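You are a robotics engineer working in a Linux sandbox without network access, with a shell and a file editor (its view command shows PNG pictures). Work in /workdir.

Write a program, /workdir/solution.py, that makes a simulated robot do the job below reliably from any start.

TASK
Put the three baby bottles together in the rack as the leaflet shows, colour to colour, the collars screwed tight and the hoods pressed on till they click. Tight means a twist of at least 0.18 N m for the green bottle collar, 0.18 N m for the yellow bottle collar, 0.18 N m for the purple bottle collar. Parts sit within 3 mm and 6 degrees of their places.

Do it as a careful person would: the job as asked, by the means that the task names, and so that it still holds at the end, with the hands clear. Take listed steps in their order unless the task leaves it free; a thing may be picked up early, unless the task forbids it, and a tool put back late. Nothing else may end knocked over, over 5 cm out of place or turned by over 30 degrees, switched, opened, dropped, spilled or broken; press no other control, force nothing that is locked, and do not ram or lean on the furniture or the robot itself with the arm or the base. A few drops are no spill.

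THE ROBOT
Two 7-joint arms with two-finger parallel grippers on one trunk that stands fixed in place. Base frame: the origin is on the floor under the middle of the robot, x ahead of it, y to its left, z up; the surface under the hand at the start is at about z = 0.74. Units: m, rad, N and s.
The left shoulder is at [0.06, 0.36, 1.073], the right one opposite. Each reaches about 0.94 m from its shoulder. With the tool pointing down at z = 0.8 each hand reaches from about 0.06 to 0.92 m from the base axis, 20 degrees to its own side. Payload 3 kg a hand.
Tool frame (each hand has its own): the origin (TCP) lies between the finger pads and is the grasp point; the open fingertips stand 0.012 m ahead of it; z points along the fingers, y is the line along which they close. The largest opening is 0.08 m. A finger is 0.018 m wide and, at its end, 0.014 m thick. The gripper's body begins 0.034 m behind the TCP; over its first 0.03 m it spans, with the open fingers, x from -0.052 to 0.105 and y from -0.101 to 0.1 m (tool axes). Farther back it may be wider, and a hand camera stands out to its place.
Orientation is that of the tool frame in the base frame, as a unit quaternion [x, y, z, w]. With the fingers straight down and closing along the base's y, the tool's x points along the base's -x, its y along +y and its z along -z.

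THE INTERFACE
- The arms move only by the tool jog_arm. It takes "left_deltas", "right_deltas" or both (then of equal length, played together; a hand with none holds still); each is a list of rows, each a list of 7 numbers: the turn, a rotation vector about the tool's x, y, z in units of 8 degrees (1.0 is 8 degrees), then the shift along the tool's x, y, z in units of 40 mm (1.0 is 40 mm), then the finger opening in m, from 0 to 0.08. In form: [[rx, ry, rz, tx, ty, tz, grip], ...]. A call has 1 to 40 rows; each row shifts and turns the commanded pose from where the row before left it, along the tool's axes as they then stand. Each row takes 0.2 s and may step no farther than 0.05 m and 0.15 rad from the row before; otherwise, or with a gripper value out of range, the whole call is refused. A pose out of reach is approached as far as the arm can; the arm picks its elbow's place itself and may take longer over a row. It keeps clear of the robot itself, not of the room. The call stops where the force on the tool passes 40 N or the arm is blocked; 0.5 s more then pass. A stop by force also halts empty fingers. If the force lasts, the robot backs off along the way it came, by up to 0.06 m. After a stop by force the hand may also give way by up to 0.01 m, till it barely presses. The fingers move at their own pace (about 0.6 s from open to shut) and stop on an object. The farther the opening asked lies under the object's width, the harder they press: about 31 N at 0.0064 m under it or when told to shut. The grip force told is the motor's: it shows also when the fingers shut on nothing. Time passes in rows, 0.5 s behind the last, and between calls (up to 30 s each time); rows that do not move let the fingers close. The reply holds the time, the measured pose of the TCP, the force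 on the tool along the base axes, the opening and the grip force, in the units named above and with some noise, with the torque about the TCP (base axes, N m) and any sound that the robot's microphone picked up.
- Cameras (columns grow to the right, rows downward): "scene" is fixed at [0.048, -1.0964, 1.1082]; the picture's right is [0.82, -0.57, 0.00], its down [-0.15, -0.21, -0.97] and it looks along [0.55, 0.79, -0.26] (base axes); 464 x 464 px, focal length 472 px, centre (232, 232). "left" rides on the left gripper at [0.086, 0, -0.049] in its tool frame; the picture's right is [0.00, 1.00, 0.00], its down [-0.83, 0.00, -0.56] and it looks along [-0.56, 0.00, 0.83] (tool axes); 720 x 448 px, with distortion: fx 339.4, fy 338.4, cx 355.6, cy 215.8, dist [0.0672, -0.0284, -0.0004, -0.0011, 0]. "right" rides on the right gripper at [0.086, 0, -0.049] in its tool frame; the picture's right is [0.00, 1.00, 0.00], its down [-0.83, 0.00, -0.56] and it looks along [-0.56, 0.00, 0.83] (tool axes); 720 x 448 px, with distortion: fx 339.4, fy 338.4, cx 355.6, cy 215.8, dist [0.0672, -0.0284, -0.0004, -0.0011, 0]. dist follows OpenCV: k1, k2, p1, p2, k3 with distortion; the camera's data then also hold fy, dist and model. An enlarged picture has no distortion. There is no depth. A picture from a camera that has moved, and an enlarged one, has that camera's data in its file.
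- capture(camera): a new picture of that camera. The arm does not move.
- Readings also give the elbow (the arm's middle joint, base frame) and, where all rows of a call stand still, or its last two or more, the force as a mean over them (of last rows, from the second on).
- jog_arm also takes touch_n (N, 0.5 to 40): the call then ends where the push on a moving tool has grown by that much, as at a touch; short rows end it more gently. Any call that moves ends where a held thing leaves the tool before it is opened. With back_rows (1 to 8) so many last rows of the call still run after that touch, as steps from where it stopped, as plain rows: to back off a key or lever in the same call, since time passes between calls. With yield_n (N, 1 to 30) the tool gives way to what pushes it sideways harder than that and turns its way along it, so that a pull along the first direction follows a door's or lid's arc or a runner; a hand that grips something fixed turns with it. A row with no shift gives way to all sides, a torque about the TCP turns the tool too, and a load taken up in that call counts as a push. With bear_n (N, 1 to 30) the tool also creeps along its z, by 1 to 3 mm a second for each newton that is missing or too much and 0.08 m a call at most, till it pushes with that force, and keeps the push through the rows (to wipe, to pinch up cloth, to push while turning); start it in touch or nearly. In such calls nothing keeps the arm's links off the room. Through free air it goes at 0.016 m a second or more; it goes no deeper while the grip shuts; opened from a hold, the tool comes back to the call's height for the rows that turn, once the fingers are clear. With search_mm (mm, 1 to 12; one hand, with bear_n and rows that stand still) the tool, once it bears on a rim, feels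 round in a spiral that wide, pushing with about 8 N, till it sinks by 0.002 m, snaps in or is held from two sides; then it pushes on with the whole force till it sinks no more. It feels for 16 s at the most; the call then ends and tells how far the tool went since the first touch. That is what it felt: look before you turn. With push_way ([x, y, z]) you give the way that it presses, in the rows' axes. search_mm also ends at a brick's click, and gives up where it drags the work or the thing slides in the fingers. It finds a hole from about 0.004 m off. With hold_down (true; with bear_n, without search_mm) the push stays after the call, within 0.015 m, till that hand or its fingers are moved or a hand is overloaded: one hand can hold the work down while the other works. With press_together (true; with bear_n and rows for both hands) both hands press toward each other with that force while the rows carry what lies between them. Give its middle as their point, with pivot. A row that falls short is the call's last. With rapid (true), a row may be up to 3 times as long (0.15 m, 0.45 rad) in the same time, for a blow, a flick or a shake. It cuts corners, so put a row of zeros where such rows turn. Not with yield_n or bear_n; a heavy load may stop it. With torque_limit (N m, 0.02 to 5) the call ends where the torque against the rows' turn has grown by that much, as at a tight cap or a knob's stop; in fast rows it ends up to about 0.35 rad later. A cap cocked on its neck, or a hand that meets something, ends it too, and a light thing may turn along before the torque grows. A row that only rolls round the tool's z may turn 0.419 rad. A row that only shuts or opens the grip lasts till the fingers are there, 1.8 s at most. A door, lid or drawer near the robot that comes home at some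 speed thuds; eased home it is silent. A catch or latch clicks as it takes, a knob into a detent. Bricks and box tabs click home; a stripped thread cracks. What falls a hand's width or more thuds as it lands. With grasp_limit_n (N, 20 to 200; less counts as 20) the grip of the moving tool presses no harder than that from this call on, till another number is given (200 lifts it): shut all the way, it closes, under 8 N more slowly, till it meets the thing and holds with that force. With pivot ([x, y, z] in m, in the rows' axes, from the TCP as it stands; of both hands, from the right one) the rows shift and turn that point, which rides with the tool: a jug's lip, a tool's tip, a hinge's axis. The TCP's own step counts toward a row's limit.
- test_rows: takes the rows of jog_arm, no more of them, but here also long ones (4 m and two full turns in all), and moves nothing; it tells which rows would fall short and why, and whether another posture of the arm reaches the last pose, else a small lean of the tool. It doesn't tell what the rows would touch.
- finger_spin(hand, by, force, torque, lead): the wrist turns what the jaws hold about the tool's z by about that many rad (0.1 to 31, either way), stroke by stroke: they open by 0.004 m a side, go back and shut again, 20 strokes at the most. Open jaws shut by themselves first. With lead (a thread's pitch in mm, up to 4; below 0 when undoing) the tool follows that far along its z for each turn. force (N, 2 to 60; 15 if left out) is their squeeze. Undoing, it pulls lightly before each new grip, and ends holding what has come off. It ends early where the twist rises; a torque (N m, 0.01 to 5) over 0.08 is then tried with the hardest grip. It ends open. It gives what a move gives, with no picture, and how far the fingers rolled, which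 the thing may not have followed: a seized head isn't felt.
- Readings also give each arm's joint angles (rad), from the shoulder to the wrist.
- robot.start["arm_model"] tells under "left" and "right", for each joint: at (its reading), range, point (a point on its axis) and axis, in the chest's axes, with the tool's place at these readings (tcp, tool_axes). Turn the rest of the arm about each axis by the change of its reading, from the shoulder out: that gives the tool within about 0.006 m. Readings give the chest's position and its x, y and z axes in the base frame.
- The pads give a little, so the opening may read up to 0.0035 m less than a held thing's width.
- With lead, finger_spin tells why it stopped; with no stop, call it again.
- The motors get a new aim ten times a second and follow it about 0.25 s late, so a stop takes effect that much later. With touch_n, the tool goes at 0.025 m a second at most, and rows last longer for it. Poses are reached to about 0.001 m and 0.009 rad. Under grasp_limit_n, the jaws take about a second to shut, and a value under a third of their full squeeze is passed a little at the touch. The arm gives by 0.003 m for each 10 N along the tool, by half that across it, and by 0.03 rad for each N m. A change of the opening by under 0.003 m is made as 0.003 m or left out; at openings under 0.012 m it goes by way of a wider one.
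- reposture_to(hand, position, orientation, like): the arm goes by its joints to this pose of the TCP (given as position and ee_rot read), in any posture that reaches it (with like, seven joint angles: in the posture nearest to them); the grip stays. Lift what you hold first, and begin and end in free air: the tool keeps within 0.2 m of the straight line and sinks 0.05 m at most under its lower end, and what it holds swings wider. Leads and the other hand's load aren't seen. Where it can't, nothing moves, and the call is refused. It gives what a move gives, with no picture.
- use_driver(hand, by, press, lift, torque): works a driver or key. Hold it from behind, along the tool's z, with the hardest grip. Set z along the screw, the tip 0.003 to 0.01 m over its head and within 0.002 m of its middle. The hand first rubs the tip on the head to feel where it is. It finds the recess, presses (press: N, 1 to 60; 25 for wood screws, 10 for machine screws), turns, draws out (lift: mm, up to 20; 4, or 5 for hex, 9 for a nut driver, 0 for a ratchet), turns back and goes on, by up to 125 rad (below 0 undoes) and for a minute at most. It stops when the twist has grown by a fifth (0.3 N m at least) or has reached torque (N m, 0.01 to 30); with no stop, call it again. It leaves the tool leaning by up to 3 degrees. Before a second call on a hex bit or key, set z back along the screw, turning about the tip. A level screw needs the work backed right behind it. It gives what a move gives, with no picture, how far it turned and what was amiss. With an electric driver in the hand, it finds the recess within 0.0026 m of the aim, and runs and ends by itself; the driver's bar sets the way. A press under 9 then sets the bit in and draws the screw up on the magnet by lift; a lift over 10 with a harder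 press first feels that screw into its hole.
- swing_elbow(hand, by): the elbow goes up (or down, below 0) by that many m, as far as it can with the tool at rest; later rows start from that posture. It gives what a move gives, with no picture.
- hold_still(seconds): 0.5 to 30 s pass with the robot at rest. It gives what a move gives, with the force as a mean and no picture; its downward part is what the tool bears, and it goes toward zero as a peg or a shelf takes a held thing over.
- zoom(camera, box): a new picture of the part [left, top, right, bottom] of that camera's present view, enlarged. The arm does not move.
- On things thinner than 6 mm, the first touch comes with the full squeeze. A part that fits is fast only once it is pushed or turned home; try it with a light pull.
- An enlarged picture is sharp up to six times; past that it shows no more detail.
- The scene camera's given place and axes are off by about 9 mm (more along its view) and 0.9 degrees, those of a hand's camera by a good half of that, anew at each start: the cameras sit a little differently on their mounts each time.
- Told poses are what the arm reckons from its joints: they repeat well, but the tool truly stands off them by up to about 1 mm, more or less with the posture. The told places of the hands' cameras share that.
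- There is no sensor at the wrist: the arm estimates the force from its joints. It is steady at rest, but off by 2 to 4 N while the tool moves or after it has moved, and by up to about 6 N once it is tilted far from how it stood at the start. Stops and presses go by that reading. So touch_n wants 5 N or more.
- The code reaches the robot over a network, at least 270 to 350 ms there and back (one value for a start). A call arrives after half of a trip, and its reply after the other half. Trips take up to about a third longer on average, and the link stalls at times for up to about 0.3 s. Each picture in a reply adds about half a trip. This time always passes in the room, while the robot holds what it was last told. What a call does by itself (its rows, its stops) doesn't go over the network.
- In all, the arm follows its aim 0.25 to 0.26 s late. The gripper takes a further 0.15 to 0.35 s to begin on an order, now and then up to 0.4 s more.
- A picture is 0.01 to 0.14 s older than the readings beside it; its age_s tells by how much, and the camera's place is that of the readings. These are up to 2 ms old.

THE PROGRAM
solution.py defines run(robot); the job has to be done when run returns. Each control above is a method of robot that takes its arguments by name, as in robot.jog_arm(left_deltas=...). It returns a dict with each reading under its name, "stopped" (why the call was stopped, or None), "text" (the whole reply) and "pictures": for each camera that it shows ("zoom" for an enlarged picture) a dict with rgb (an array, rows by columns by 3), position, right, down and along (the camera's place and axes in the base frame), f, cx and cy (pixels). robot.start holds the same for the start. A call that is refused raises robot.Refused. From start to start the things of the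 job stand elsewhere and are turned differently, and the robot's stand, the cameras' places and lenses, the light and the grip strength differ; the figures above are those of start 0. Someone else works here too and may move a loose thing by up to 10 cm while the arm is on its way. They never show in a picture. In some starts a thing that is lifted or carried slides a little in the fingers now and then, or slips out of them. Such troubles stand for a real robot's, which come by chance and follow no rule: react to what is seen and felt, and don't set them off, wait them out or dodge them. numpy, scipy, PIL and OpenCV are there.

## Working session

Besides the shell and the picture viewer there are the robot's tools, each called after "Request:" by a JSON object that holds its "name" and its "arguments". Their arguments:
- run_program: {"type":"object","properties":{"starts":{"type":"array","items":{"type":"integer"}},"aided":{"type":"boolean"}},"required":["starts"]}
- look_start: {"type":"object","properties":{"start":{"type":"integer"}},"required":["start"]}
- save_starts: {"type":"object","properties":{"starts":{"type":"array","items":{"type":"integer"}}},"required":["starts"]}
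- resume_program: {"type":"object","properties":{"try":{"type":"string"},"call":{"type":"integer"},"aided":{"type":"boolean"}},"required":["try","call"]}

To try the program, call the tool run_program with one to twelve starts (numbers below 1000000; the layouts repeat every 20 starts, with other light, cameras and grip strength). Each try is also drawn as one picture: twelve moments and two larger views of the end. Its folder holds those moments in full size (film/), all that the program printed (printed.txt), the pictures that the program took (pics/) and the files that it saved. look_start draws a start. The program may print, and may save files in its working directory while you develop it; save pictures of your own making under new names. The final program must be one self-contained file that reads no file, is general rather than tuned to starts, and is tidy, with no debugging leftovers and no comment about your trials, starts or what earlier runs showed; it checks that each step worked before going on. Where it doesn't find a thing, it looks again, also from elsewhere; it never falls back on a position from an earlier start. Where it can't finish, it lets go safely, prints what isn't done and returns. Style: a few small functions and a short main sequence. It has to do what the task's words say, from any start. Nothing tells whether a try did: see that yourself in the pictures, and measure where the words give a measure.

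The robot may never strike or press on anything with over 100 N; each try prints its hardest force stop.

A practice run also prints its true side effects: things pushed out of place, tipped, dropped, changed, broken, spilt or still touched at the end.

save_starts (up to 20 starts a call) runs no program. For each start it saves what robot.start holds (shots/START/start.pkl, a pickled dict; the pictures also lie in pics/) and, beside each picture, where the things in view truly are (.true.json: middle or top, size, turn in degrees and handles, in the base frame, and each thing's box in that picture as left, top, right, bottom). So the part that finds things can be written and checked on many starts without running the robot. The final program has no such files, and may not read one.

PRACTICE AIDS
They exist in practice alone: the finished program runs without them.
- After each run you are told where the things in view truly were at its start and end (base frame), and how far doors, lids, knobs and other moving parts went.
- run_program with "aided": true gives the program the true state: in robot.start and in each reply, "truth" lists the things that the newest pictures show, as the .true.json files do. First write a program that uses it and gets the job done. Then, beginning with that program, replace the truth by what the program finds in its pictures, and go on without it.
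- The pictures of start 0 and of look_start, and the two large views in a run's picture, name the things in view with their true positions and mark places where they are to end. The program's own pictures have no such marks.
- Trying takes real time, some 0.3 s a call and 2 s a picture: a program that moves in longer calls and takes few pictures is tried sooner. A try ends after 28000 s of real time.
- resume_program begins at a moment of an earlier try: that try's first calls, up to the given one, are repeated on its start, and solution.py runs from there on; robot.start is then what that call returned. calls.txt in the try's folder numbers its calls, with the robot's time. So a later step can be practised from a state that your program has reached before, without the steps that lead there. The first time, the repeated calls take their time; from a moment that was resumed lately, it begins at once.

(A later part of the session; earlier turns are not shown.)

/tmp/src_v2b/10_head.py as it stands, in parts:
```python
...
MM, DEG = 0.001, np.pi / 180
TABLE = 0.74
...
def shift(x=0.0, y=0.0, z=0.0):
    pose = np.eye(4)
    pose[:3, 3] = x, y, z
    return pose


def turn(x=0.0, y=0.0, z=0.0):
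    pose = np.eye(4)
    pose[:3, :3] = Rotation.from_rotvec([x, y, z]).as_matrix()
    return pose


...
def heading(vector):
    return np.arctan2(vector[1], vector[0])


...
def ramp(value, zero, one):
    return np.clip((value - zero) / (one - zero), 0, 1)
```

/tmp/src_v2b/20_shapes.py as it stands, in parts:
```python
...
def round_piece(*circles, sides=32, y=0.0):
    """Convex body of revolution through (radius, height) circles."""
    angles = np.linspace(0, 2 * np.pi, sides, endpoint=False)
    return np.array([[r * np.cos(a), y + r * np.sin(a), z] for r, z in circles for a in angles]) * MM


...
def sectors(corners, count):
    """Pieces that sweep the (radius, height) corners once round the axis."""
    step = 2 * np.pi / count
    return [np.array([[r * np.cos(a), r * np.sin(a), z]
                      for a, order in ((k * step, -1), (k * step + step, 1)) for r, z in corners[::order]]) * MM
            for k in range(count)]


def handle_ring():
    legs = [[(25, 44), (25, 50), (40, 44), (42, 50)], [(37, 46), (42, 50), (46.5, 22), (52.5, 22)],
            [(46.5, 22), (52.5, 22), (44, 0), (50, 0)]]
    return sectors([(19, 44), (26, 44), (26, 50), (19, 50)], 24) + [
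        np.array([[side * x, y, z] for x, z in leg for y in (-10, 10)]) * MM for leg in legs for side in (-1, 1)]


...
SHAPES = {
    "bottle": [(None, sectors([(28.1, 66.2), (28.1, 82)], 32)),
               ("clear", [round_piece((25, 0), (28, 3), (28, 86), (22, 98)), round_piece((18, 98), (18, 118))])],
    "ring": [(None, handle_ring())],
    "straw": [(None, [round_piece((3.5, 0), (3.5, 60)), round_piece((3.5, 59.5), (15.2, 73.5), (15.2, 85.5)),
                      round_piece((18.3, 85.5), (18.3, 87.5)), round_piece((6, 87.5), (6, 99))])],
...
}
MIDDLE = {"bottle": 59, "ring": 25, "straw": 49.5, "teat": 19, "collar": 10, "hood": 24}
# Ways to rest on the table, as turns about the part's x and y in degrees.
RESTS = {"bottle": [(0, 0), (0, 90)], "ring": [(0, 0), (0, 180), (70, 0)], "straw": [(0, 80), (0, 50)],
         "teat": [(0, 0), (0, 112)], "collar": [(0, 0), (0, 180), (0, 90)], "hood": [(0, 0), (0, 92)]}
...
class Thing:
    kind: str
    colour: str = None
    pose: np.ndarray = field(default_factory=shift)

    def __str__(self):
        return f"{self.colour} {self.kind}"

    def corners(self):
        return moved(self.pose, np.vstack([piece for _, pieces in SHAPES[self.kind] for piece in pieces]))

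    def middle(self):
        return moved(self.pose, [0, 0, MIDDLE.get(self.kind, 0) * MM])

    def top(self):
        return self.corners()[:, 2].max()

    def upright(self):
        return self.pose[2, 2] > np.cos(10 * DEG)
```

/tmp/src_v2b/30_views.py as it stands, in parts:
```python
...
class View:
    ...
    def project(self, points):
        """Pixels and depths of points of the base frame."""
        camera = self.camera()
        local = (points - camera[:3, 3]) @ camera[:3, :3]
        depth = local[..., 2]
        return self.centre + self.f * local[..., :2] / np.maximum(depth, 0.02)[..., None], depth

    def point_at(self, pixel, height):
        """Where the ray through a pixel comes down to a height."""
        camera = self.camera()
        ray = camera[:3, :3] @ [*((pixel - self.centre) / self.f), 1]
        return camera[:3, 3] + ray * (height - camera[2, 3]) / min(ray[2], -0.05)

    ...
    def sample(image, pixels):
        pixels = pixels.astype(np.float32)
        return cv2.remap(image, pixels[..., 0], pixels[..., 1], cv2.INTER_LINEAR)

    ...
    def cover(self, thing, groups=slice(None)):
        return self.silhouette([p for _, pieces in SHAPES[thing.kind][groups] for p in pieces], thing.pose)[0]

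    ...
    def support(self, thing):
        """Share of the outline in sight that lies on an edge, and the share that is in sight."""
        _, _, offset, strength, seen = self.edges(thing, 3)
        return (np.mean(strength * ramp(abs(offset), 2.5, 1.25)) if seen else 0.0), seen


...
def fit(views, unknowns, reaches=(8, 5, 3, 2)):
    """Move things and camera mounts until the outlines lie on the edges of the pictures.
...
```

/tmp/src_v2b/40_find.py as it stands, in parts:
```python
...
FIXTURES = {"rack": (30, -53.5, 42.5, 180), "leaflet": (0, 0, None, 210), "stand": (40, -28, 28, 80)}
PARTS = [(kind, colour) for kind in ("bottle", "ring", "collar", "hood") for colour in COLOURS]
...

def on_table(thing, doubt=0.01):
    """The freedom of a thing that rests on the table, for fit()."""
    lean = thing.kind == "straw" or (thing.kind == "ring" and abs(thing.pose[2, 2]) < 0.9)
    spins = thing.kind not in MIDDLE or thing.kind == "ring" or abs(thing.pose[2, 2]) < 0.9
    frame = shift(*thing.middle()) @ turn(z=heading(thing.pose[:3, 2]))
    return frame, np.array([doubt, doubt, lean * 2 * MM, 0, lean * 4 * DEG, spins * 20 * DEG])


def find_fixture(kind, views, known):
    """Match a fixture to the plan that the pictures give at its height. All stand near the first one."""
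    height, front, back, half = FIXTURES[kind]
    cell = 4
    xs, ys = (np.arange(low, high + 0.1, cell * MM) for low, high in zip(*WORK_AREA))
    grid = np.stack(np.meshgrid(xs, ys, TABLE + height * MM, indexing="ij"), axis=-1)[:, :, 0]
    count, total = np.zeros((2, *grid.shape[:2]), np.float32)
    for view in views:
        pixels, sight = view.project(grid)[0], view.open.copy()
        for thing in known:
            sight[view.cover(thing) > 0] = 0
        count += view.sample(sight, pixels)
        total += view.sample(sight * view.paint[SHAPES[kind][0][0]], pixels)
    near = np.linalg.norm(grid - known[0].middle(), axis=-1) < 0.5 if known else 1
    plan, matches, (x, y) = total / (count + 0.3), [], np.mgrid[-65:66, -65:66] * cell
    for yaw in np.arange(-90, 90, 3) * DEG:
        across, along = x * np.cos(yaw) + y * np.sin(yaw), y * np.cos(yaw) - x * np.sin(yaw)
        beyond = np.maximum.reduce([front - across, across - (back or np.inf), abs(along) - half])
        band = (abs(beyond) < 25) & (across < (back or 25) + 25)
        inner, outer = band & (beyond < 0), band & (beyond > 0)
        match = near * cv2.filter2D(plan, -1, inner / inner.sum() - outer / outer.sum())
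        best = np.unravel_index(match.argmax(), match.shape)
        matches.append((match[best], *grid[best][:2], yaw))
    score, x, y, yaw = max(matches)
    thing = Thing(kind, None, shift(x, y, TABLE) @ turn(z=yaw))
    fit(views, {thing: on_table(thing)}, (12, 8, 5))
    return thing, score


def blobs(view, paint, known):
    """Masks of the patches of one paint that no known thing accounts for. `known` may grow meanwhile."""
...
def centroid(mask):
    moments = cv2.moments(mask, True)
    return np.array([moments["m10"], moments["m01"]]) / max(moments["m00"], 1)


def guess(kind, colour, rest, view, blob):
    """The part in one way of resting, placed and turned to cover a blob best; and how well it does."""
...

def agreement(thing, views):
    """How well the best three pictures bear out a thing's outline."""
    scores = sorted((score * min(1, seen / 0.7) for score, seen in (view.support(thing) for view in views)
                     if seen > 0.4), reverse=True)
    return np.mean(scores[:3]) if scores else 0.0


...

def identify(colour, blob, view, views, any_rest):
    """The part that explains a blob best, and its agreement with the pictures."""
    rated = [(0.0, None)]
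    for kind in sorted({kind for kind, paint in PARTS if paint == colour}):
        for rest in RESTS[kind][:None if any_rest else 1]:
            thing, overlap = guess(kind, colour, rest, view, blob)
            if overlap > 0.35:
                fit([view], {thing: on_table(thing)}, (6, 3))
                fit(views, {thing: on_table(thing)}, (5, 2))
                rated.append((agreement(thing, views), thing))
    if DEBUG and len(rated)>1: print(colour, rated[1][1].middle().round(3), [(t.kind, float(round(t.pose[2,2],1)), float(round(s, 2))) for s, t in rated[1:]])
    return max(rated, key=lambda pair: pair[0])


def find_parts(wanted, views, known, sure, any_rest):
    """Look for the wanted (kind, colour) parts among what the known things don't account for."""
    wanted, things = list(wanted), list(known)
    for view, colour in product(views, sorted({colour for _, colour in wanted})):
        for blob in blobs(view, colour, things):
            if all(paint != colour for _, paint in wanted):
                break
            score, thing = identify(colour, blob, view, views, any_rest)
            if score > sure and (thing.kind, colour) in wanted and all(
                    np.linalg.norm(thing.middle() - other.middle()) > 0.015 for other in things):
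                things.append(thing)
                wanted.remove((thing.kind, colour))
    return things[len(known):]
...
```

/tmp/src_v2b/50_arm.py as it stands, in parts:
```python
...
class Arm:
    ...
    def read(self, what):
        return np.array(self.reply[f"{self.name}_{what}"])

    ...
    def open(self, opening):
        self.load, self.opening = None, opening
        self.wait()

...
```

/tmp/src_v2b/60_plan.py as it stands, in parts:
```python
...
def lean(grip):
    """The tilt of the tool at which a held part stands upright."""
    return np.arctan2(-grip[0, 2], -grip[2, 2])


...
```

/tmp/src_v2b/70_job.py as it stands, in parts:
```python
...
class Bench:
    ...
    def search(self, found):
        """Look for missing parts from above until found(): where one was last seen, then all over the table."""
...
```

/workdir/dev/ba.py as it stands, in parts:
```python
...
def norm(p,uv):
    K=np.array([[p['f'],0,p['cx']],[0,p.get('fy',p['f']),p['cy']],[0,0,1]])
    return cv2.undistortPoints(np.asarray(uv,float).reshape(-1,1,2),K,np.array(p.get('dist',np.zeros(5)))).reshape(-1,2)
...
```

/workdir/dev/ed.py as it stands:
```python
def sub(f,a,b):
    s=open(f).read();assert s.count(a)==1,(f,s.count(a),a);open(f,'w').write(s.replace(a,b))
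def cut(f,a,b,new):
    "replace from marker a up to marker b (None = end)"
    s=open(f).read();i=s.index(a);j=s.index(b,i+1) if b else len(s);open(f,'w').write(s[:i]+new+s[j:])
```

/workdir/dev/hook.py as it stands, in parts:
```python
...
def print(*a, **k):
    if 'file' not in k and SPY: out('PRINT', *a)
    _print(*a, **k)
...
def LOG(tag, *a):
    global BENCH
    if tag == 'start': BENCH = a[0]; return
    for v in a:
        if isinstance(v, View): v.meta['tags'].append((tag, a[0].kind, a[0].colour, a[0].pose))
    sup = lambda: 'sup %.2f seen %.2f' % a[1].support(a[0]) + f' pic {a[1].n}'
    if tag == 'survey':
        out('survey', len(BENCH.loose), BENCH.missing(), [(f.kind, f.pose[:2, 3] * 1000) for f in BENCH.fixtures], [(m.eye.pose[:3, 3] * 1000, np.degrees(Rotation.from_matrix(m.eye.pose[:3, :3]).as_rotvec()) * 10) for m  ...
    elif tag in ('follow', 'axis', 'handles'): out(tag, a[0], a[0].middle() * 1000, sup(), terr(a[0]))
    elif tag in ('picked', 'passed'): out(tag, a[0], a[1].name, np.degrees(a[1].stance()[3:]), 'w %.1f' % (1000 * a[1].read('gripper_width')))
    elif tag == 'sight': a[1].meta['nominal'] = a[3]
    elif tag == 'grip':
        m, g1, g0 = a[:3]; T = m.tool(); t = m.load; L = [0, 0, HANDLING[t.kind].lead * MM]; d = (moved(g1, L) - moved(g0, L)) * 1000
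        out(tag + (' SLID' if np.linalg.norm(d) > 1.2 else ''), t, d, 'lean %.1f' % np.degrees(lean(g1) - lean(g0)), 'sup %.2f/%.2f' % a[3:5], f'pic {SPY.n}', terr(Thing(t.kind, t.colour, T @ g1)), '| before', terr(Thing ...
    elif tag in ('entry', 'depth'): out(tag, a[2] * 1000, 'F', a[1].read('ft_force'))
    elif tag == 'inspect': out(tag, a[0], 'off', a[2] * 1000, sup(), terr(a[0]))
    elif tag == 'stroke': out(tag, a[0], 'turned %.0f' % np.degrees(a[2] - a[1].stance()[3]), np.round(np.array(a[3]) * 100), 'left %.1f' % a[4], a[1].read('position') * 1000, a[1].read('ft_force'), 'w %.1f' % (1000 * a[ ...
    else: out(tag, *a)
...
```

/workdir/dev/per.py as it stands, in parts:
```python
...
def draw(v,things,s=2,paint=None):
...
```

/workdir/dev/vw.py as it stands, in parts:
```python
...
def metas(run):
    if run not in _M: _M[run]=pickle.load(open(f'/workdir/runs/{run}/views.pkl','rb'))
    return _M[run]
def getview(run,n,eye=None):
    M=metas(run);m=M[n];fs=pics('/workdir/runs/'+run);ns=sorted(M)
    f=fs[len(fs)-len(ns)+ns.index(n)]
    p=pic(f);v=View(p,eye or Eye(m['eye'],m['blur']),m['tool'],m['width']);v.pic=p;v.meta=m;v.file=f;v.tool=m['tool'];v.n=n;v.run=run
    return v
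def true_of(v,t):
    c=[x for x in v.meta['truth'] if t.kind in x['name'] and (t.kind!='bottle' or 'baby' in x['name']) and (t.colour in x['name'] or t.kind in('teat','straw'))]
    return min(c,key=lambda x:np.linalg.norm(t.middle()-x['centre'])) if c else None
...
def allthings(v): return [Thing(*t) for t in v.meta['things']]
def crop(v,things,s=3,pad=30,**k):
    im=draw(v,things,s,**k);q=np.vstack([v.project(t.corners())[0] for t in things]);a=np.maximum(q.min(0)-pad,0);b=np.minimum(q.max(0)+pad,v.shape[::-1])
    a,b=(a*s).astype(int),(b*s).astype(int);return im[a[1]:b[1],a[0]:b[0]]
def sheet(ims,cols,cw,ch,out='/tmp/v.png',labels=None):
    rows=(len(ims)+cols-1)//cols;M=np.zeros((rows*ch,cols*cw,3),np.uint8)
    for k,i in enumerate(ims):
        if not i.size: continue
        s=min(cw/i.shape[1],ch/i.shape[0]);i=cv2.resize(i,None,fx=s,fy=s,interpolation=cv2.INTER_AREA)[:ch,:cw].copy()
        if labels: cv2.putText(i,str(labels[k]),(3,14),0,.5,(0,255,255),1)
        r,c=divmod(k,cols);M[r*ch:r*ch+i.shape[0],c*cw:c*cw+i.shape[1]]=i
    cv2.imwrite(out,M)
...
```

```bash
cd /workdir; python - <<'E'
import sys;sys.path[:0]=['dev']
from ed import *
f='src/20_shapes.py'
cut(f,'    legs = [[(25, 44)','    return sectors([(19, 44)','''    legs = [[(25, 44), (25, 49.5), (37.7, 44), (40.2, 49.5)], [(37.7, 44), (40.2, 49.5), (44.5, 39), (50.5, 41)],
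            [(44.5, 41), (50.5, 41), (46.3, 24.5), (52.3, 24.5)], [(46.3, 24.5), (52.3, 24.5), (44, 0), (50, 0)]]
''')
sub(f,'''    pose: np.ndarray = field(default_factory=shift)
''','''    pose: np.ndarray = field(default_factory=shift)
    askew: bool = False  # it leans or lies on something other than the table
''')
sub(f,'"straw": [(0, 80), (0, 50)],','"straw": [(0, 80)],')
cut(f,'    def upright(self)',None,'''    def lean(self):
        return np.arccos(np.clip(self.pose[2, 2], -1, 1))
''')
f='src/40_find.py'
cut(f,'def on_table','def find_fixture','''def freedom(thing, doubt=0.01):
    """How a resting thing may be off its supposed pose, for fit()."""
    frame = shift(*thing.middle()) @ turn(z=heading(thing.pose[:3, 2]))
    if thing.askew:
        return frame, np.array([doubt / 3] * 3 + [6 * DEG] * 3)
    lying = abs(thing.pose[2, 2]) < 0.9
    rocks, spins = lying and thing.kind in ("straw", "ring", "teat"), lying or thing.kind in ("ring", *FIXTURES)
    return frame, np.array([doubt, doubt, rocks * MM, 0, rocks * 2 * DEG, spins * 20 * DEG])


''')
s=open(f).read().replace('on_table(','freedom(');open(f,'w').write(s)
sub(f,'''def agreement(''','''def tumbled(kind, colour, view, blob, views, count=1500):
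    """Poses of any kind, up to some height over a blob, in which a part lies within its colour in all pictures."""
    random, pieces = np.random.default_rng(0), SHAPES[kind][0][1]
    marks = np.array([random.dirichlet(np.full(len(piece), 1 / len(piece))) @ piece for piece in pieces * 48][:48])
    centre, marks = marks.mean(axis=0), marks - marks.mean(axis=0)
    turns = Rotation.random(count, random)
    pixels = random.choice(np.argwhere(blob)[:, ::-1], count)
    places = np.array([view.point_at(pixel, TABLE + random.uniform(0, 0.14)) for pixel in pixels])
    places -= turns.apply(random.choice(marks, count))
    gaps = [cv2.distanceTransform((seen.paint[colour] * seen.open < 0.5).astype(np.uint8), cv2.DIST_L2, 3) for seen in views]
    for noise in np.geomspace(1, 0.1, 12):
        turns = Rotation.from_rotvec(random.normal(0, noise * 20 * DEG, (count, 3))) * turns
        places = places + random.normal(0, noise * 6 * MM, (count, 3))
        points = places[:, None] + marks @ turns.as_matrix().transpose(0, 2, 1)
        score = sum(seen.sample(np.exp(-gap / (12 * noise)), seen.project(points)[0]) for seen, gap in zip(views, gaps))
        best = np.argsort(-np.mean(score * (points[..., 2] > TABLE), axis=1))[:count // 10].repeat(10)
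        turns, places = turns[best], places[best]
    for k, flip in product((0, count // 4), (0, np.pi)):
        yield shift(*places[k]) @ turn(*turns[k].as_rotvec()) @ turn(y=flip) @ shift(*-centre)


def agreement(''')
cut(f,'def identify','def find_parts','''def identify(kinds, colour, blob, view, views, any_way):
    """The part that explains a blob best, and its agreement with the pictures."""
    def rated(thing):
        fit([view], {thing: freedom(thing)}, (6, 3))
        fit(views, {thing: freedom(thing)}, (5, 2))
        return agreement(thing, views) - 0.05 * thing.askew, thing

    guesses = [guess(kind, colour, rest, view, blob) for kind in kinds for rest in RESTS[kind][:None if any_way else 1]]
    found = [(0.0, None)] + [rated(thing) for thing, overlap in guesses if overlap > 0.35]
    if any_way and max(score for score, _ in found) < 0.85:
        found += [rated(Thing(kind, colour, pose, askew=True))
                  for kind in kinds for pose in tumbled(kind, colour, view, blob, views)]
    if DEBUG and len(found)>1: print(colour, view.point_at(centroid(blob), TABLE+.02).round(3), [(t.kind, 'A'*t.askew, int(t.lean()/DEG), float(round(s, 2))) for s, t in sorted(found[1:], key=lambda p:-p[0])[:5]])
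    return max(found, key=lambda pair: pair[0])


''')
cut(f,'def find_parts',None,'''def find_parts(wanted, views, known, sure, any_way):
    """Look for the wanted (kind, colour) parts among what the known things don't account for."""
    wanted, things = list(wanted), list(known)
    for view, colour in product(views, sorted({colour for _, colour in wanted})):
        for blob in blobs(view, colour, things):
            if all(paint != colour for _, paint in wanted):
                break
            kinds = sorted({kind for kind, paint in (wanted if any_way else PARTS) if paint == colour})
            score, thing = identify(kinds, colour, blob, view, views, any_way)
            if score > sure and (thing.kind, colour) in wanted and all(
                    np.linalg.norm(thing.middle() - other.middle()) > 0.008 for other in things):
                things.append(thing)
                wanted.remove((thing.kind, colour))
    return things[len(known):]
DEBUG=0
''')
E
sed -i 's/on_table(/freedom(/g' dev/per.py src/[5-9]*.py
cat > dev/t1.py <<'E'
exec(open('/workdir/dev/vw.py').read())
DEBUG=1
def near_truth(views,t):
    c=[x for x in (true_of(v,t) for v in views) if x]
    if not c: return None
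    x=min(c,key=lambda x:np.linalg.norm(t.middle()-x['centre']));return ((t.middle()-x['centre'])*1000).round(1).tolist(),round(t.lean()/DEG),x.get('tilt',0)
def refind(run,ns,kind,colour,place,drop=0.06):
    V=[getview(run,n) for n in ns];T=[t for t in allthings(V[0])]
    gone=[t for t in T if t.kind==kind and t.colour==colour and np.linalg.norm(t.middle()[:2]-place)<drop]
    T=[t for t in T if t not in gone];t0=time.time()
    F=find_parts([(kind,colour)]*max(1,len(gone)),V,T,.6,True)
    print(run,ns,[(str(t),t.askew,round(agreement(t,V),2),near_truth(V,t)) for t in F],'%.1fs'%(time.time()-t0));return V,F
E
cat > /tmp/a.py <<'E'
exec(open('/workdir/dev/t1.py').read())
for run in ('026_start51','026_start58','026_start56','026_start46'):
    M=metas(run);print(run,[(n,M[n]['hand'][0],(M[n]['tool'][:3,3]*100).round().astype(int).tolist()) for n in M if M[n]['tool'][2,3]>1.1][:26])
E
python /tmp/a.py; grep -n -A12 'left the fingers' runs/026_start51/log.txt | cut -c1-170 | head -30;  grep -n -m3 straw runs/026_start51/log.txt | cut -c1-170
```

```text
026_start51 [(5, 'l', [50, 8, 112]), (8, 'r', [50, -8, 112]), (11, 'l', [47, 21, 112]), (13, 'l', [68, 31, 112]), (15, 'l', [61, 9, 112]), (18, 'r', [47, -51, 112]), (20, 'r', [68, -61, 112]), (22, 'r', [61, -38, 112]), (273, 'r', [60, -51, 112]), (275, 'r', [62, -37, 112]), (290, 'r', [60, -49, 112]), (292, 'r', [62, -35, 112]), (294, 'r', [41, -25, 112]), (296, 'r', [35, -12, 112]), (298, 'r', [40, -63, 112]), (300, 'r', [46, -50, 112]), (302, 'r', [65, -60, 112]), (304, 'r', [69, -46, 112]), (308, 'l', [66, 19, 112]), (310, 'l', [68, 33, 112]), (312, 'l', [40, 20, 112]), (314, 'l', [44, 34, 112]), (317, 'r', [60, -49, 112]), (319, 'r', [62, -35, 112]), (321, 'r', [41, -25, 112]), (323, 'r', [34, -12, 112])]
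026_start58 [(5, 'l', [50, 8, 112]), (8, 'r', [50, -8, 112]), (11, 'l', [41, 16, 112]), (13, 'l', [63, 26, 112]), (15, 'l', [56, 3, 112]), (18, 'r', [41, -56, 112]), (20, 'r', [63, -66, 112]), (22, 'r', [56, -44, 112]), (24, 'r', [36, -29, 112]), (26, 'r', [30, -17, 112]), (246, 'r', [33, -16, 112]), (248, 'r', [22, -7, 112]), (250, 'r', [36, -29, 112]), (252, 'r', [30, -17, 112]), (254, 'r', [34, -66, 112]), (256, 'r', [43, -55, 112]), (258, 'r', [60, -64, 112]), (260, 'r', [65, -51, 112]), (264, 'l', [61, 15, 112]), (266, 'l', [64, 29, 112]), (274, 'r', [37, -14, 112]), (276, 'r', [26, -4, 112]), (278, 'r', [36, -29, 112]), (280, 'r', [30, -17, 112]), (282, 'r', [34, -66, 112]), (284, 'r', [43, -55, 112])]
026_start56 [(5, 'l', [50, 8, 112]), (8, 'r', [50, -8, 112]), (11, 'l', [46, 16, 112]), (13, 'l', [67, 26, 112]), (15, 'l', [61, 4, 112]), (18, 'r', [46, -56, 112]), (20, 'r', [67, -66, 112]), (22, 'r', [60, -43, 112]), (127, 'r', [38, -14, 112]), (129, 'r', [27, -4, 112])]
026_start46 [(5, 'l', [50, 8, 112]), (8, 'r', [50, -8, 112]), (11, 'l', [46, 21, 112]), (13, 'l', [67, 31, 112]), (15, 'l', [61, 8, 112]), (18, 'r', [46, -51, 112]), (20, 'r', [67, -61, 112]), (22, 'r', [61, -39, 112]), (413, 'r', [53, -36, 112]), (415, 'r', [51, -22, 112]), (417, 'r', [41, -25, 112]), (419, 'r', [34, -12, 112]), (421, 'r', [39, -63, 112]), (423, 'r', [46, -50, 112]), (425, 'r', [65, -60, 112]), (427, 'r', [69, -46, 112]), (431, 'l', [66, 19, 112]), (433, 'l', [68, 33, 112]), (435, 'l', [40, 20, 112]), (437, 'l', [44, 34, 112]), (440, 'r', [53, -36, 112]), (442, 'r', [51, -22, 112]), (444, 'r', [41, -25, 112]), (446, 'r', [34, -12, 112]), (448, 'r', [40, -63, 112]), (450, 'r', [46, -50, 112])]
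76:[286 477s] PRINT Trouble: the blue straw left the fingers
77-[314 544s] PRINT Trouble: no straw for the purple bottle is to be seen
78-[340 609s] PRINT Trouble: no straw for the purple bottle is to be seen
79-[366 673s] PRINT Trouble: no straw for the purple bottle is to be seen
80-[392 736s] PRINT Trouble: no straw for the purple bottle is to be seen
81-[418 799s] PRINT Trouble: no straw for the purple bottle is to be seen
82-[422 810s] follow beige teat [ 477.1 -222.4  759. ] sup 0.99 seen 0.99 pic 422 err [1.1 1.6 0. ] tilt 0.0/0
83-[428 818s] picked beige teat right [15.1  0.2] w 23.7
84-[431 822s] grip SLID beige teat [ 2.  -1.  -0.3] lean 2.6 sup 0.71/0.52 pic 431 err [-0.2  0.7 -0.4] tilt 2.8/0 | before err [ 0.3  2.1 -0.6] tilt 0.7/0 [30.1  0.1] w 
85-[434 825s] entry [ 0.1  0.2 -5.7] F [-1.9 -0.4  0.6]
86-[435 828s] depth [-0.1  0.6  0.5] F [-1.  -0.4  2.8]
87-[438 831s] inspect beige teat off [-0.1  0.5 -0. ] sup 0.97 seen 0.99 pic 438 err [-0.3  0.5 -0. ] tilt 0.0/0
88-[441 834s] follow beige teat [414.5  -7.8 759. ] sup 0.97 seen 0.99 pic 441 err [0.5 1.2 0. ] tilt 0.0/0
53:[209 353s] follow blue straw [ 669.7 -455.8  775.5] sup 0.29 seen 0.99 pic 209 err [-18.3 -24.8  -0.5] tilt 45.5/47
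54:[209 353s] PRINT Trouble: the blue straw isn't where it was
55:[213 358s] follow blue straw [ 435.6 -602.7  752.3] sup 0.98 seen 0.99 pic 213 err [1.6 0.3 0.3] tilt 79.2/80
```

```bash
cd /workdir; cat > /tmp/a.py <<'E'
exec(open('/workdir/dev/t1.py').read())
ims=[]
def show(V,F):
    for v in V[:2]:
        if F: ims.append(crop(v,F))
for args in [('026_start51',[273,275],'straw','blue',(.68,-.44)),('026_start51',[290,292],'straw','blue',(.68,-.44)),('026_start58',[246,248,250,252],'straw','blue',(.38,-.05),.15),('026_start56',[127,129],'ring','yellow',(.4,-.05)),('026_start46',[413,415],'teat','beige',(.6,-.3),.001)]:
    try: show(*refind(*args))
    except Exception as e: import traceback;traceback.print_exc()
sheet(ims,4,340,340)
E
python /tmp/a.py; grep -n 'Trouble' runs/026_start56/log.txt | cut -c1-170 | head -3; grep -n -B3 -m1 'Trouble' runs/026_start46/log.txt | cut -c1-170
```

```text
blue [ 0.677 -0.421  0.76 ] [('straw', 'A', 20, 0.82), ('straw', 'A', 15, 0.82), ('straw', 'A', 161, 0.48), ('straw', 'A', 162, 0.48), ('straw', '', 79, 0.17)]
026_start51 [273, 275] [('blue straw', True, np.float64(0.87), ([-10.6, 0.0, -10.9], 20, 47))] 0.2s
blue [ 0.695 -0.406  0.76 ] [('straw', 'A', 138, 0.88), ('straw', 'A', 138, 0.86), ('straw', '', 79, 0.48), ('straw', 'A', 30, 0.38), ('straw', 'A', 32, 0.32)]
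026_start51 [290, 292] [('blue straw', True, np.float64(0.93), ([1.8, -0.4, 2.4], 139, 139))] 0.2s
blue [ 0.341 -0.054  0.76 ] [('straw', 'A', 36, 0.55), ('straw', 'A', 35, 0.54), ('straw', 'A', 142, 0.52), ('straw', 'A', 140, 0.52)]
blue [ 0.339 -0.05   0.76 ] [('straw', 'A', 145, 0.58), ('straw', 'A', 145, 0.56), ('straw', 'A', 34, 0.49), ('straw', 'A', 34, 0.45)]
blue [ 0.341 -0.055  0.76 ] [('straw', 'A', 144, 0.57), ('straw', 'A', 144, 0.54), ('straw', 'A', 36, 0.5), ('straw', 'A', 34, 0.43)]
blue [ 0.34  -0.051  0.76 ] [('straw', 'A', 78, 0.71), ('straw', 'A', 78, 0.7), ('straw', 'A', 108, 0.33), ('straw', 'A', 107, 0.32)]
026_start58 [246, 248, 250, 252] [('blue straw', True, np.float64(0.76), ([0.6, 1.2, -0.5], 78, 80))] 1.3s
yellow [ 0.551 -0.201  0.76 ] [('ring', 'A', 60, 0.43), ('ring', 'A', 59, 0.42), ('ring', 'A', 119, 0.4), ('ring', 'A', 119, 0.38)]
yellow [ 0.536 -0.201  0.76 ] [('ring', 'A', 60, 0.38), ('ring', 'A', 120, 0.37), ('ring', 'A', 119, 0.36), ('ring', 'A', 59, 0.35)]
yellow [ 0.536 -0.2    0.76 ] [('ring', 'A', 57, 0.46), ('ring', 'A', 124, 0.44), ('ring', 'A', 123, 0.42), ('ring', 'A', 57, 0.39)]
026_start56 [127, 129] [] 1.0s
beige [ 0.674 -0.151  0.76 ] [('teat', 'A', 166, 0.52), ('teat', 'A', 165, 0.49), ('teat', 'A', 10, 0.35), ('teat', 'A', 11, 0.35)]
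beige [ 0.674 -0.15   0.76 ] [('teat', 'A', 2, 0.73), ('teat', 'A', 13, 0.68), ('teat', 'A', 171, 0.49), ('teat', 'A', 170, 0.47)]
026_start46 [413, 415] [] 0.4s
25:[118 217s] PRINT Trouble: the jaws stopped at 0 mm on the green ring
27:[123 222s] PRINT Trouble: the green ring isn't where it was
30:[134 242s] PRINT Trouble: the hand met something over the green ring
118-[401 725s]   note None ['the right tool went since the first touch: [0.0002, 0.0004, -0.0008]'] {'bear_n': 8, 'search_mm': 3} [0.5947, -0.2725, 0.8932] [-0.9, -1.6, 5
119-[403 728s]   STOP stopped in row 4 (right hand): touch [] {'touch_n': 10} [0.5956, -0.2722, 0.8938] [-0.6, -1.5, 5.5] 0.0234
120-[403 728s] depth [ -1.3  -1.  -13.9] F [-0.6 -1.5  5.5]
121:[404 729s] PRINT Trouble: the beige teat doesn't go into its place
```

```bash
cd /workdir; cat > /tmp/a.py <<'E'
exec(open('/workdir/dev/t1.py').read())
ims=[]
def show(V,F):
    for v in V[:2]:
        if F: ims.append(crop(v,F))
print([x for x in metas('026_start46')[413]['truth'] if 'teat' in x['name']])
for args in [('026_start51',[273,275],'straw','blue',(.68,-.44)),('026_start51',[290,292],'straw','blue',(.68,-.44)),('026_start58',[246,248,250,252],'straw','blue',(.38,-.05),.15),('026_start56',[127,129],'ring','green',(.4,-.05),.3)]:
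    try: show(*refind(*args))
    except Exception as e: import traceback;traceback.print_exc()
for n in (413,415,417,425): ims.append(draw(getview('026_start46',n),[],1))
sheet(ims,4,360,300)
E
python /tmp/a.py | cut -c1-260
```

```text
[{'name': 'bottle teat', 'centre': [0.68, -0.156, 0.751], 'size': [0.037, 0.037, 0.038], 'yaw': 89.0, 'tilt': 109, 'foot_top_z': [0.722, 0.78]}, {'name': 'bottle teat', 'centre': [0.591, -0.024, 0.887], 'size': [0.037, 0.037, 0.038], 'yaw': -83.0, 'tilt': 0, '
blue [ 0.677 -0.421  0.76 ] [('straw', 'A', 20, 0.82), ('straw', 'A', 15, 0.82), ('straw', 'A', 161, 0.48), ('straw', 'A', 162, 0.48), ('straw', '', 79, 0.17)]
026_start51 [273, 275] [('blue straw', True, np.float64(0.87), ([-10.6, 0.0, -10.9], 20, 47))] 0.2s
blue [ 0.695 -0.406  0.76 ] [('straw', 'A', 138, 0.88), ('straw', 'A', 138, 0.86), ('straw', '', 79, 0.48), ('straw', 'A', 30, 0.38), ('straw', 'A', 32, 0.32)]
026_start51 [290, 292] [('blue straw', True, np.float64(0.93), ([1.8, -0.4, 2.4], 139, 139))] 0.2s
blue [ 0.341 -0.054  0.76 ] [('straw', 'A', 36, 0.55), ('straw', 'A', 35, 0.54), ('straw', 'A', 142, 0.52), ('straw', 'A', 140, 0.52)]
blue [ 0.339 -0.05   0.76 ] [('straw', 'A', 145, 0.58), ('straw', 'A', 145, 0.56), ('straw', 'A', 34, 0.49), ('straw', 'A', 34, 0.45)]
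blue [ 0.341 -0.055  0.76 ] [('straw', 'A', 144, 0.57), ('straw', 'A', 144, 0.54), ('straw', 'A', 36, 0.5), ('straw', 'A', 34, 0.43)]
blue [ 0.34  -0.051  0.76 ] [('straw', 'A', 78, 0.71), ('straw', 'A', 78, 0.7), ('straw', 'A', 108, 0.33), ('straw', 'A', 107, 0.32)]
026_start58 [246, 248, 250, 252] [('blue straw', True, np.float64(0.76), ([0.6, 1.2, -0.5], 78, 80))] 1.2s
green [ 0.447 -0.053  0.76 ] [('ring', '', 69, 0.96)]
026_start56 [127, 129] [('green ring', False, np.float64(0.96), ([-0.3, -0.3, 1.0], 69, 70))] 0.1s
```

View /tmp/v.png

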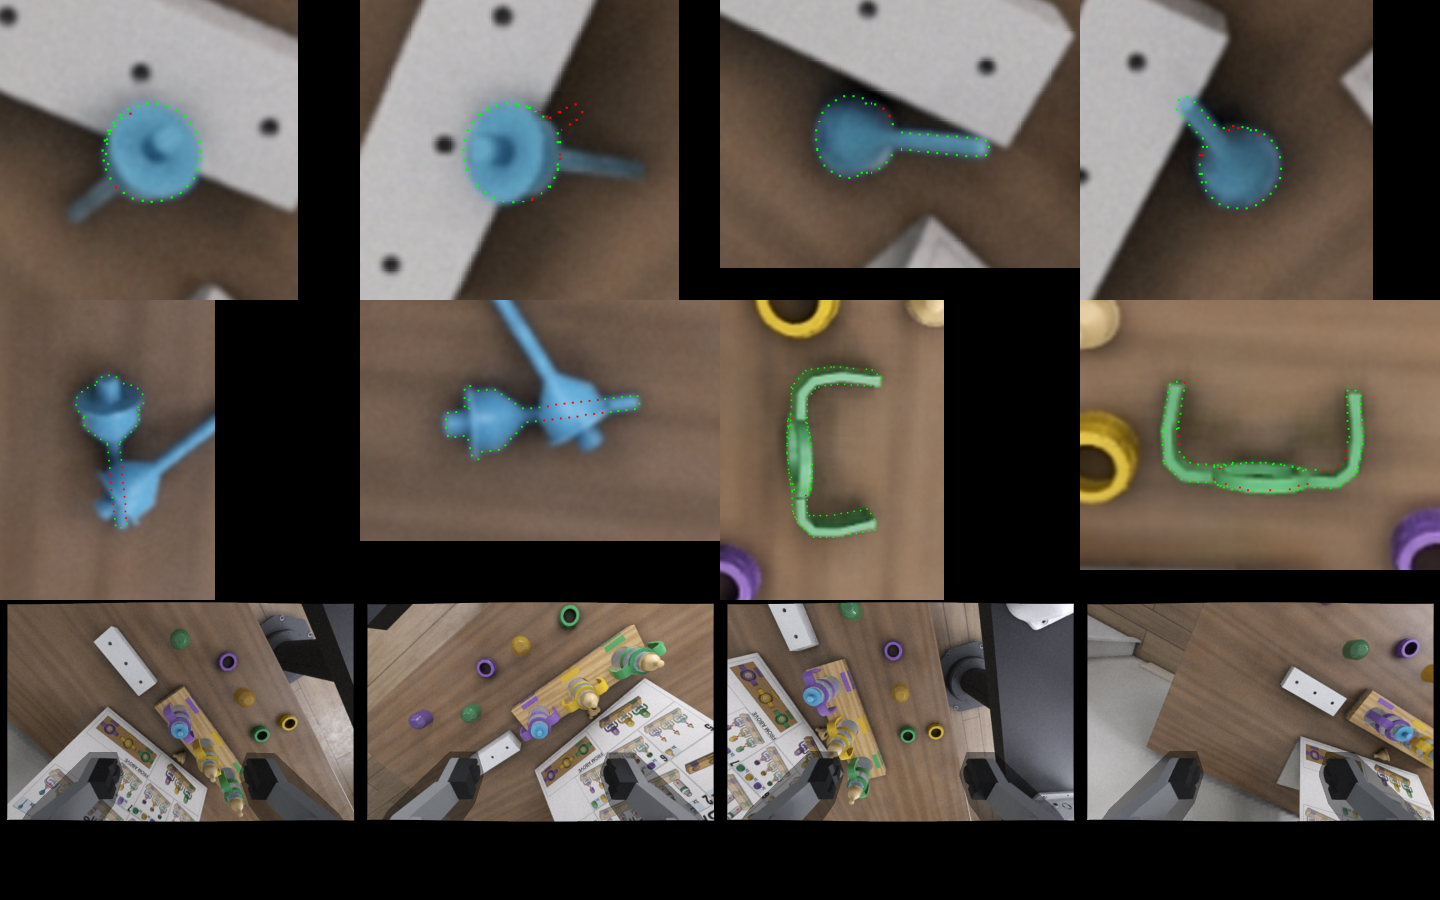

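```bash
cd /workdir; python - <<'E'
import sys;sys.path[:0]=['dev']
from ed import *
f='src/40_find.py'
cut(f,'def tumbled','def agreement','''def tumbled(kind, colour, view, blob, views, count=1200):
    """Poses at any angle and height in which a part fills a blob and lies within its colour in all pictures."""
    random, pieces = np.random.default_rng(0), SHAPES[kind][0][1]
    marks = np.array([random.dirichlet(np.full(len(piece), 1 / len(piece))) @ piece for piece in (pieces * 48)[:48]])
    centre, marks = marks.mean(axis=0), marks - marks.mean(axis=0)
    rim = random.choice(np.argwhere(blob > cv2.erode(blob, None))[:, ::-1], 30)
    turns = Rotation.random(count, random)
    places = np.array([view.point_at(pixel, TABLE + random.uniform(0, 0.14)) for pixel in random.choice(rim, count)])
    places -= turns.apply(random.choice(marks, count))
    gaps = [cv2.distanceTransform(np.uint8(seen.paint[colour] * seen.open < 0.4), cv2.DIST_L2, 3) for seen in views]
    for noise in np.geomspace(1, 0.1, 12):
        turns = Rotation.from_rotvec(random.normal(0, noise * 20 * DEG, (count, 3))) * turns
        places = places + random.normal(0, noise * 6 * MM, (count, 3))
        points = places[:, None] + marks @ turns.as_matrix().transpose(0, 2, 1)
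        within = np.mean([seen.sample(np.exp(-gap / (12 * noise)), seen.project(points)[0]) * (points[..., 2] > TABLE)
                          for seen, gap in zip(views, gaps)], axis=(0, 2))
        pixels = view.project(points)[0] @ [1, 1j]
        filled = np.mean(ramp(abs(pixels[:, :, None] - rim @ [1, 1j]).min(axis=1), 25, 5), axis=1)
        best = np.argsort(-within * filled)[:count // 10].repeat(10)
        turns, places = turns[best], places[best]
    for k, flip in product((0, count // 4), (0, np.pi)):
        yield shift(*places[k]) @ turn(*turns[k].as_rotvec()) @ turn(y=flip) @ shift(*-centre)


''')
cut(f,'def identify','def find_parts','''def identify(kinds, colour, blob, view, views, any_way):
    """The part that explains a blob best, and its agreement with the pictures."""
    def rated(thing):
        fit([view], {thing: freedom(thing)}, (6, 3))
        fit(views, {thing: freedom(thing)}, (5, 2))
        score, filled = agreement(thing, views), np.mean(cv2.dilate(view.cover(thing), None)[blob > 0])
        return score + filled - 0.05 * thing.askew, score, thing

    guesses = [guess(kind, colour, rest, view, blob) for kind in kinds for rest in RESTS[kind][:None if any_way else 1]]
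    found = [(0.0, 0.0, None)] + [rated(thing) for thing, overlap in guesses if overlap > 0.35]
    if any_way and max(rating[0] for rating in found) < 1.8:
        found += [rated(Thing(kind, colour, pose, askew=True))
                  for kind in kinds for pose in tumbled(kind, colour, view, blob, views)]
    if DEBUG and len(found)>1: print(colour, view.point_at(centroid(blob), TABLE+.02).round(3), [(t.kind, 'A'*t.askew, int(t.lean()/DEG), float(round(r, 2)), float(round(s, 2))) for r, s, t in sorted(found[1:], key=lambda p:-p[0])[:4]])
    return max(found, key=lambda rating: rating[0])[1:]


''')
E
sed -i '/^print(\[x for x in metas/d' /tmp/a.py; python /tmp/a.py | cut -c1-260
```

```text
blue [ 0.677 -0.421  0.76 ] [('straw', 'A', 46, 1.92, 0.97), ('straw', 'A', 46, 1.91, 0.96), ('straw', 'A', 145, 1.48, 0.54), ('straw', 'A', 141, 1.42, 0.48)]
026_start51 [273, 275] [('blue straw', True, np.float64(0.97), ([1.3, 0.3, 1.9], 47, 47))] 0.4s
blue [ 0.695 -0.406  0.76 ] [('straw', 'A', 138, 1.86, 0.92), ('straw', 'A', 138, 1.85, 0.91), ('straw', '', 79, 1.42, 0.48), ('straw', 'A', 31, 1.1, 0.44)]
026_start51 [290, 292] [('blue straw', True, np.float64(0.92), ([2.2, -0.4, 1.7], 139, 139))] 0.4s
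blue [ 0.341 -0.054  0.76 ] [('straw', 'A', 39, 0.95, 0.6), ('straw', 'A', 42, 0.94, 0.59), ('straw', 'A', 142, 0.93, 0.54), ('straw', 'A', 139, 0.91, 0.52)]
blue [ 0.339 -0.05   0.76 ] [('straw', 'A', 73, 1.52, 0.97), ('straw', 'A', 73, 1.51, 0.96), ('straw', 'A', 109, 0.67, 0.31), ('straw', 'A', 108, 0.66, 0.29)]
026_start58 [246, 248, 250, 252] [('blue straw', True, np.float64(0.97), ([-0.1, 0.2, 0.9], 73, 73))] 1.0s
green [ 0.447 -0.053  0.76 ] [('ring', '', 69, 1.96, 0.96)]
026_start56 [127, 129] [('green ring', False, np.float64(0.96), ([-0.3, -0.3, 1.0], 69, 70))] 0.1s
```

```bash
cd /workdir; free -g | head -2; python - <<'E'
import re,glob,numpy as np
for f in sorted(glob.glob('runs/026_*/log.txt')):
    o=[]
    for l in open(f):
        m=re.search(r'stroke (\w+) turned (-?\d+) \[([-\d. ]+)\] left ([\d.]+)',l)
        if m: v=np.array(m[3].split(),float);o.append(f"{m[1][0]}{m[2]}:{v[2:].mean():.0f}±{v[2:].std():.0f}")
    print(f[14:16],' '.join(o[:14]))
E
cat > /tmp/a.py <<'E'
exec(open('/workdir/dev/vw.py').read())
from dataclasses import replace
import collections
R=collections.defaultdict(list)
def mark_fit(v,mark):
    seen=replace(mark);fit([v],{seen:(shift(*mark.middle()),np.array([4*MM,4*MM,0,0,0,(mark.kind=='rack')*DEG]))},(14,8,4,2));return seen
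for run in sorted(os.path.basename(r) for r in glob.glob('/workdir/runs/026_*')):
    M=metas(run)
    for n,m in M.items():
        if not m['seats']: continue
        tags=[t[0] for t in m['tags']]
        T=[Thing(*t) for t in m['things']]
        if m['load'] and 'sight' in tags: L=Thing(*m['load'])
        elif 'inspect' in tags and m['tags'][0][1]=='collar': L=Thing(*m['tags'][0][1:])
        else: continue
        col=[c for c,s in m['seats'].items() if np.linalg.norm((L.middle()-s[:3,3])[:2])<.008]
        if not col or L.middle()[2]<.85: continue
        s=m['seats'][col[0]]
        marks=[T[0]]+sorted([t for t in T if t.kind in('bottle','straw','teat') and t.kind!=L.kind and np.linalg.norm((t.middle()-s[:3,3])[:2])<.008],key=lambda t:t.middle()[2])
        mark=marks[-1];v=getview(run,n)
        if m['load']: v.open*=1-cv2.dilate(v.cover(L),np.ones((9,9)))
        seen=mark_fit(v,mark);sup,share=v.support(seen)
        if mark.kind=='rack': R['bottle/rack'].append([*(seen.middle()-mark.middle())[:2]*1000,0,0,0,0,sup,share]);continue
        x=true_of(v,mark);y=true_of(v,L)
        if not x: continue
        e=(seen.middle()-x['centre'])[:2]*1000;e0=(mark.middle()-x['centre'])[:2]*1000
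        el=(L.middle()-y['centre'])[:2]*1000 if y else e*np.nan
        if m['load']: R[L.kind+'/'+mark.kind].append([*e,*e0,*el,sup,share])
        else: print(run[-2:],n,'collar-teat',((L.middle()-seen.middle())[:2]*1000).round(1),'sup %.2f'%sup,y and (y.get('tilt',0),y['centre'][2]),end=' | ')
print()
for k,a in R.items():
    a=np.array(a);print(k,len(a),'new',a[:,:2].mean(0).round(1),a[:,:2].std(0).round(1),'old',a[:,2:4].mean(0).round(1),a[:,2:4].std(0).round(1),'rel new',np.sqrt(np.nanmean((a[:,:2]-a[:,4:6])**2,0)).round(2),'rel old',np.sqrt(np.nanmean((a[:,2:4]-a[:,4:6])**2,0)).round(2),'sup',np.percentile(a[:,6],[0,10,50]).round(2),'share',np.percentile(a[:,7],[0,10,50]).round(2))
E
python /tmp/a.py
```

```text
               total        used        free      shared  buff/cache   available
Mem:               3           0           3           0           0           3
41 g112:6±6 g63:-6±5 g296:4±7 g155:34±11 y120:66±10
44 g198:-2±6 g150:47±8 y196:2±6 y175:66±16
46 g92:14±7 g142:10±8 g275:16±5 g112:64±9
47 g212:-2±4 g137:28±15 g161:58±13 p133:1±10 p235:6±6 p55:61±9
49 g177:-9±10 g141:30±10 g41:23±13 g45:48±12
51 g304:-25±4 g61:13±21 g44:36±11 y109:33±15
52 g117:64±9 y125:66±14 p107:55±14
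53 g113:58±4 y122:60±11 p110:64±11
56 y75:14±6 y87:4±3 y123:4±9 y117:16±9 y211:34±13 p210:11±10 p120:58±13
57 g111:42±11
58 g189:12±5 g157:74±15
59 g205:0±5 g145:55±9 y80:12±14 y45:45±10 p116:48±17
41 384 collar-teat [-1.4 -0.4] sup 0.46 (0, 0.869) | 41 505 collar-teat [-1.5 -0.9] sup 0.45 (0, 0.869) | 41 582 collar-teat [3.5 0.9] sup 0.39 None | 44 397 collar-teat [-0.5 -0. ] sup 0.44 (0, 0.869) | 44 483 collar-teat [-1.4 -0.1] sup 0.43 (0, 0.869) | 46 490 collar-teat [-0.9 -0.2] sup 0.41 (0, 0.869) | 46 605 collar-teat [ 0.3 -0.4] sup 0.37 (11, 0.872) | 47 362 collar-teat [-1.3 -0.5] sup 0.45 (0, 0.869) | 47 470 collar-teat [-1.3 -0.5] sup 0.42 None | 49 419 collar-teat [-0.1  0.2] sup 0.43 (0, 0.869) | 49 557 collar-teat [ 0.8 -0.6] sup 0.42 (11, 0.873) | 51 477 collar-teat [-0.8 -1. ] sup 0.45 (0, 0.869) | 51 583 collar-teat [-1.1 -0.4] sup 0.44 (0, 0.869) | 52 445 collar-teat [-0.6 -0.1] sup 0.43 (0, 0.869) | 52 528 collar-teat [-2.  -0.6] sup 0.42 (0, 0.869) | 52 608 collar-teat [-0.8 -1.4] sup 0.45 None | 53 375 collar-teat [-1.1 -0.7] sup 0.46 (0, 0.869) | 53 455 collar-teat [-1.9 -0.8] sup 0.45 (0, 0.869) | 53 532 collar-teat [-1.  -0.5] sup 0.44 None | 56 299 collar-teat [-1.2 -0.9] sup 0.44 (0, 0.869) | 56 431 collar-teat [-0.4 -0.8] sup 0.48 None | 57 235 collar-teat [-1.3 -0.5] sup 0.43 (0, 0.869) | 58 556 collar-teat [ 1.5 -0.4] sup 0.41 (10, 0.872) | 58 576 collar-teat [1.7 0.1] sup 0.38 (11, 0.872) | 58 616 collar-teat [-0.3 -0.3] sup 0.45 (0, 0.869) | 59 371 collar-teat [-1.3 -1.1] sup 0.43 (0, 0.869) | 59 459 collar-teat [-1.2 -0.8] sup 0.39 (0, 0.869) | 59 558 collar-teat [-1.1 -0.7] sup 0.45 None | 
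bottle/rack 32 new [ 0.3 -0.1] [0.6 0.3] old [0. 0.] [0. 0.] rel new [0.67 0.32] rel old [0. 0.] sup [0.63 0.65 0.77] share [0.26 0.27 0.51]
ring/bottle 33 new [0.5 0.6] [0.7 1. ] old [0.4 0.1] [0.5 0.5] rel new [0.77 1.16] rel old [0.59 0.73] sup [0.23 0.34 0.47] share [0.21 0.26 0.37]
straw/bottle 29 new [0.2 0.1] [0.5 0.6] old [0.2 0.1] [0.5 0.6] rel new [1.41 1.06] rel old [1.41 1.06] sup [0.   0.   0.08] share [0.   0.   0.04]
teat/straw 27 new [0.7 0.1] [0.6 0.8] old [-0.3 -0.1] [0.8 0.9] rel new [0.69 0.79] rel old [1.33 0.79] sup [0.34 0.4  0.46] share [0.74 0.77 0.79]
collar/teat 30 new [0.2 0.1] [0.5 0.6] old [-0.3 -0.2] [0.7 0.7] rel new [0.66 0.52] rel old [1.08 0.67] sup [0.   0.86 0.95] share [0.   0.73 0.81]
hood/teat 23 new [4.8 2.7] [1.5 2.1] old [-1.6  0.3] [1.1 1.3] rel new [5.17 3.66] rel old [1.94 1.43] sup [0.23 0.38 0.52] share [0.61 0.61 0.65]
```

```bash
cd /workdir; python - <<'E'
import sys;sys.path[:0]=['dev']
from ed import *
f='src/20_shapes.py'
sub(f,'''MIDDLE = {''','''SHAPES["capped teat"] = [(None, [round_piece((14.4, 4), (14.4, 12), (5.6, 23)), SHAPES["teat"][0][1][2]])]
MIDDLE = {''')
s=open('/tmp/a.py').read()
s=s.replace("    seen=replace(mark);fit","    seen=replace(mark,kind='capped teat' if L.kind=='hood' else mark.kind);fit").replace("e=(seen.middle()-x","seen.kind=mark.kind;e=(seen.middle()-x").replace("R[L.kind+'/'+mark.kind]","R[L.kind+'/'+mark.kind+col[0]]").replace("if m['load'] and 'sight' in tags:","if m['load'] and 'sight' in tags and m['load'][0] in('hood','collar'):").replace("elif 'inspect' in tags and","elif 0 and")
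open('/tmp/a2.py','w').write(s)
E
python /tmp/a2.py
```

```text
collar/teatgreen 15 new [0.1 0.2] [0.5 0.4] old [0.1 0.2] [0.6 0.5] rel new [0.7  0.46] rel old [0.73 0.55] sup [0.   0.34 0.99] share [0.   0.29 0.82]
collar/teatyellow 9 new [0.4 0.1] [0.4 0.7] old [-0.6 -0.7] [0.7 0.7] rel new [0.58 0.59] rel old [1.49 0.82] sup [0.86 0.87 0.91] share [0.72 0.73 0.8 ]
collar/teatpurple 6 new [ 0.3 -0.1] [0.5 0.5] old [-0.7 -0.8] [0.5 0.4] rel new [nan nan] rel old [nan nan] sup [0.86 0.91 0.99] share [0.79 0.79 0.81]
hood/teatgreen 11 new [-0.3 -0. ] [0.6 0.6] old [-1.9  1. ] [1.1 1.2] rel new [0.48 0.5 ] rel old [2.1  1.47] sup [0.9  0.9  0.97] share [0.64 0.64 0.69]
hood/teatyellow 7 new [-0.1 -0.5] [0.5 0.7] old [-1.7 -0.4] [0.6 1.2] rel new [0.59 0.87] rel old [1.64 1.35] sup [0.82 0.82 0.86] share [0.65 0.65 0.67]
hood/teatpurple 5 new [ 0.3 -0.2] [0.3 0.7] old [-0.7 -0. ] [1.3 1. ] rel new [nan nan] rel old [nan nan] sup [0.8  0.83 0.92] share [0.61 0.64 0.76]/tmp/a2.py:32: RuntimeWarning: Mean of empty slice
  a=np.array(a);print(k,len(a),'new',a[:,:2].mean(0).round(1),a[:,:2].std(0).round(1),'old',a[:,2:4].mean(0).round(1),a[:,2:4].std(0).round(1),'rel new',np.sqrt(np.nanmean((a[:,:2]-a[:,4:6])**2,0)).round(2),'rel old',np.sqrt(np.nanmean((a[:,2:4]-a[:,4:6])**2,0)).round(2),'sup',np.percentile(a[:,6],[0,10,50]).round(2),'share',np.percentile(a[:,7],[0,10,50]).round(2))
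```

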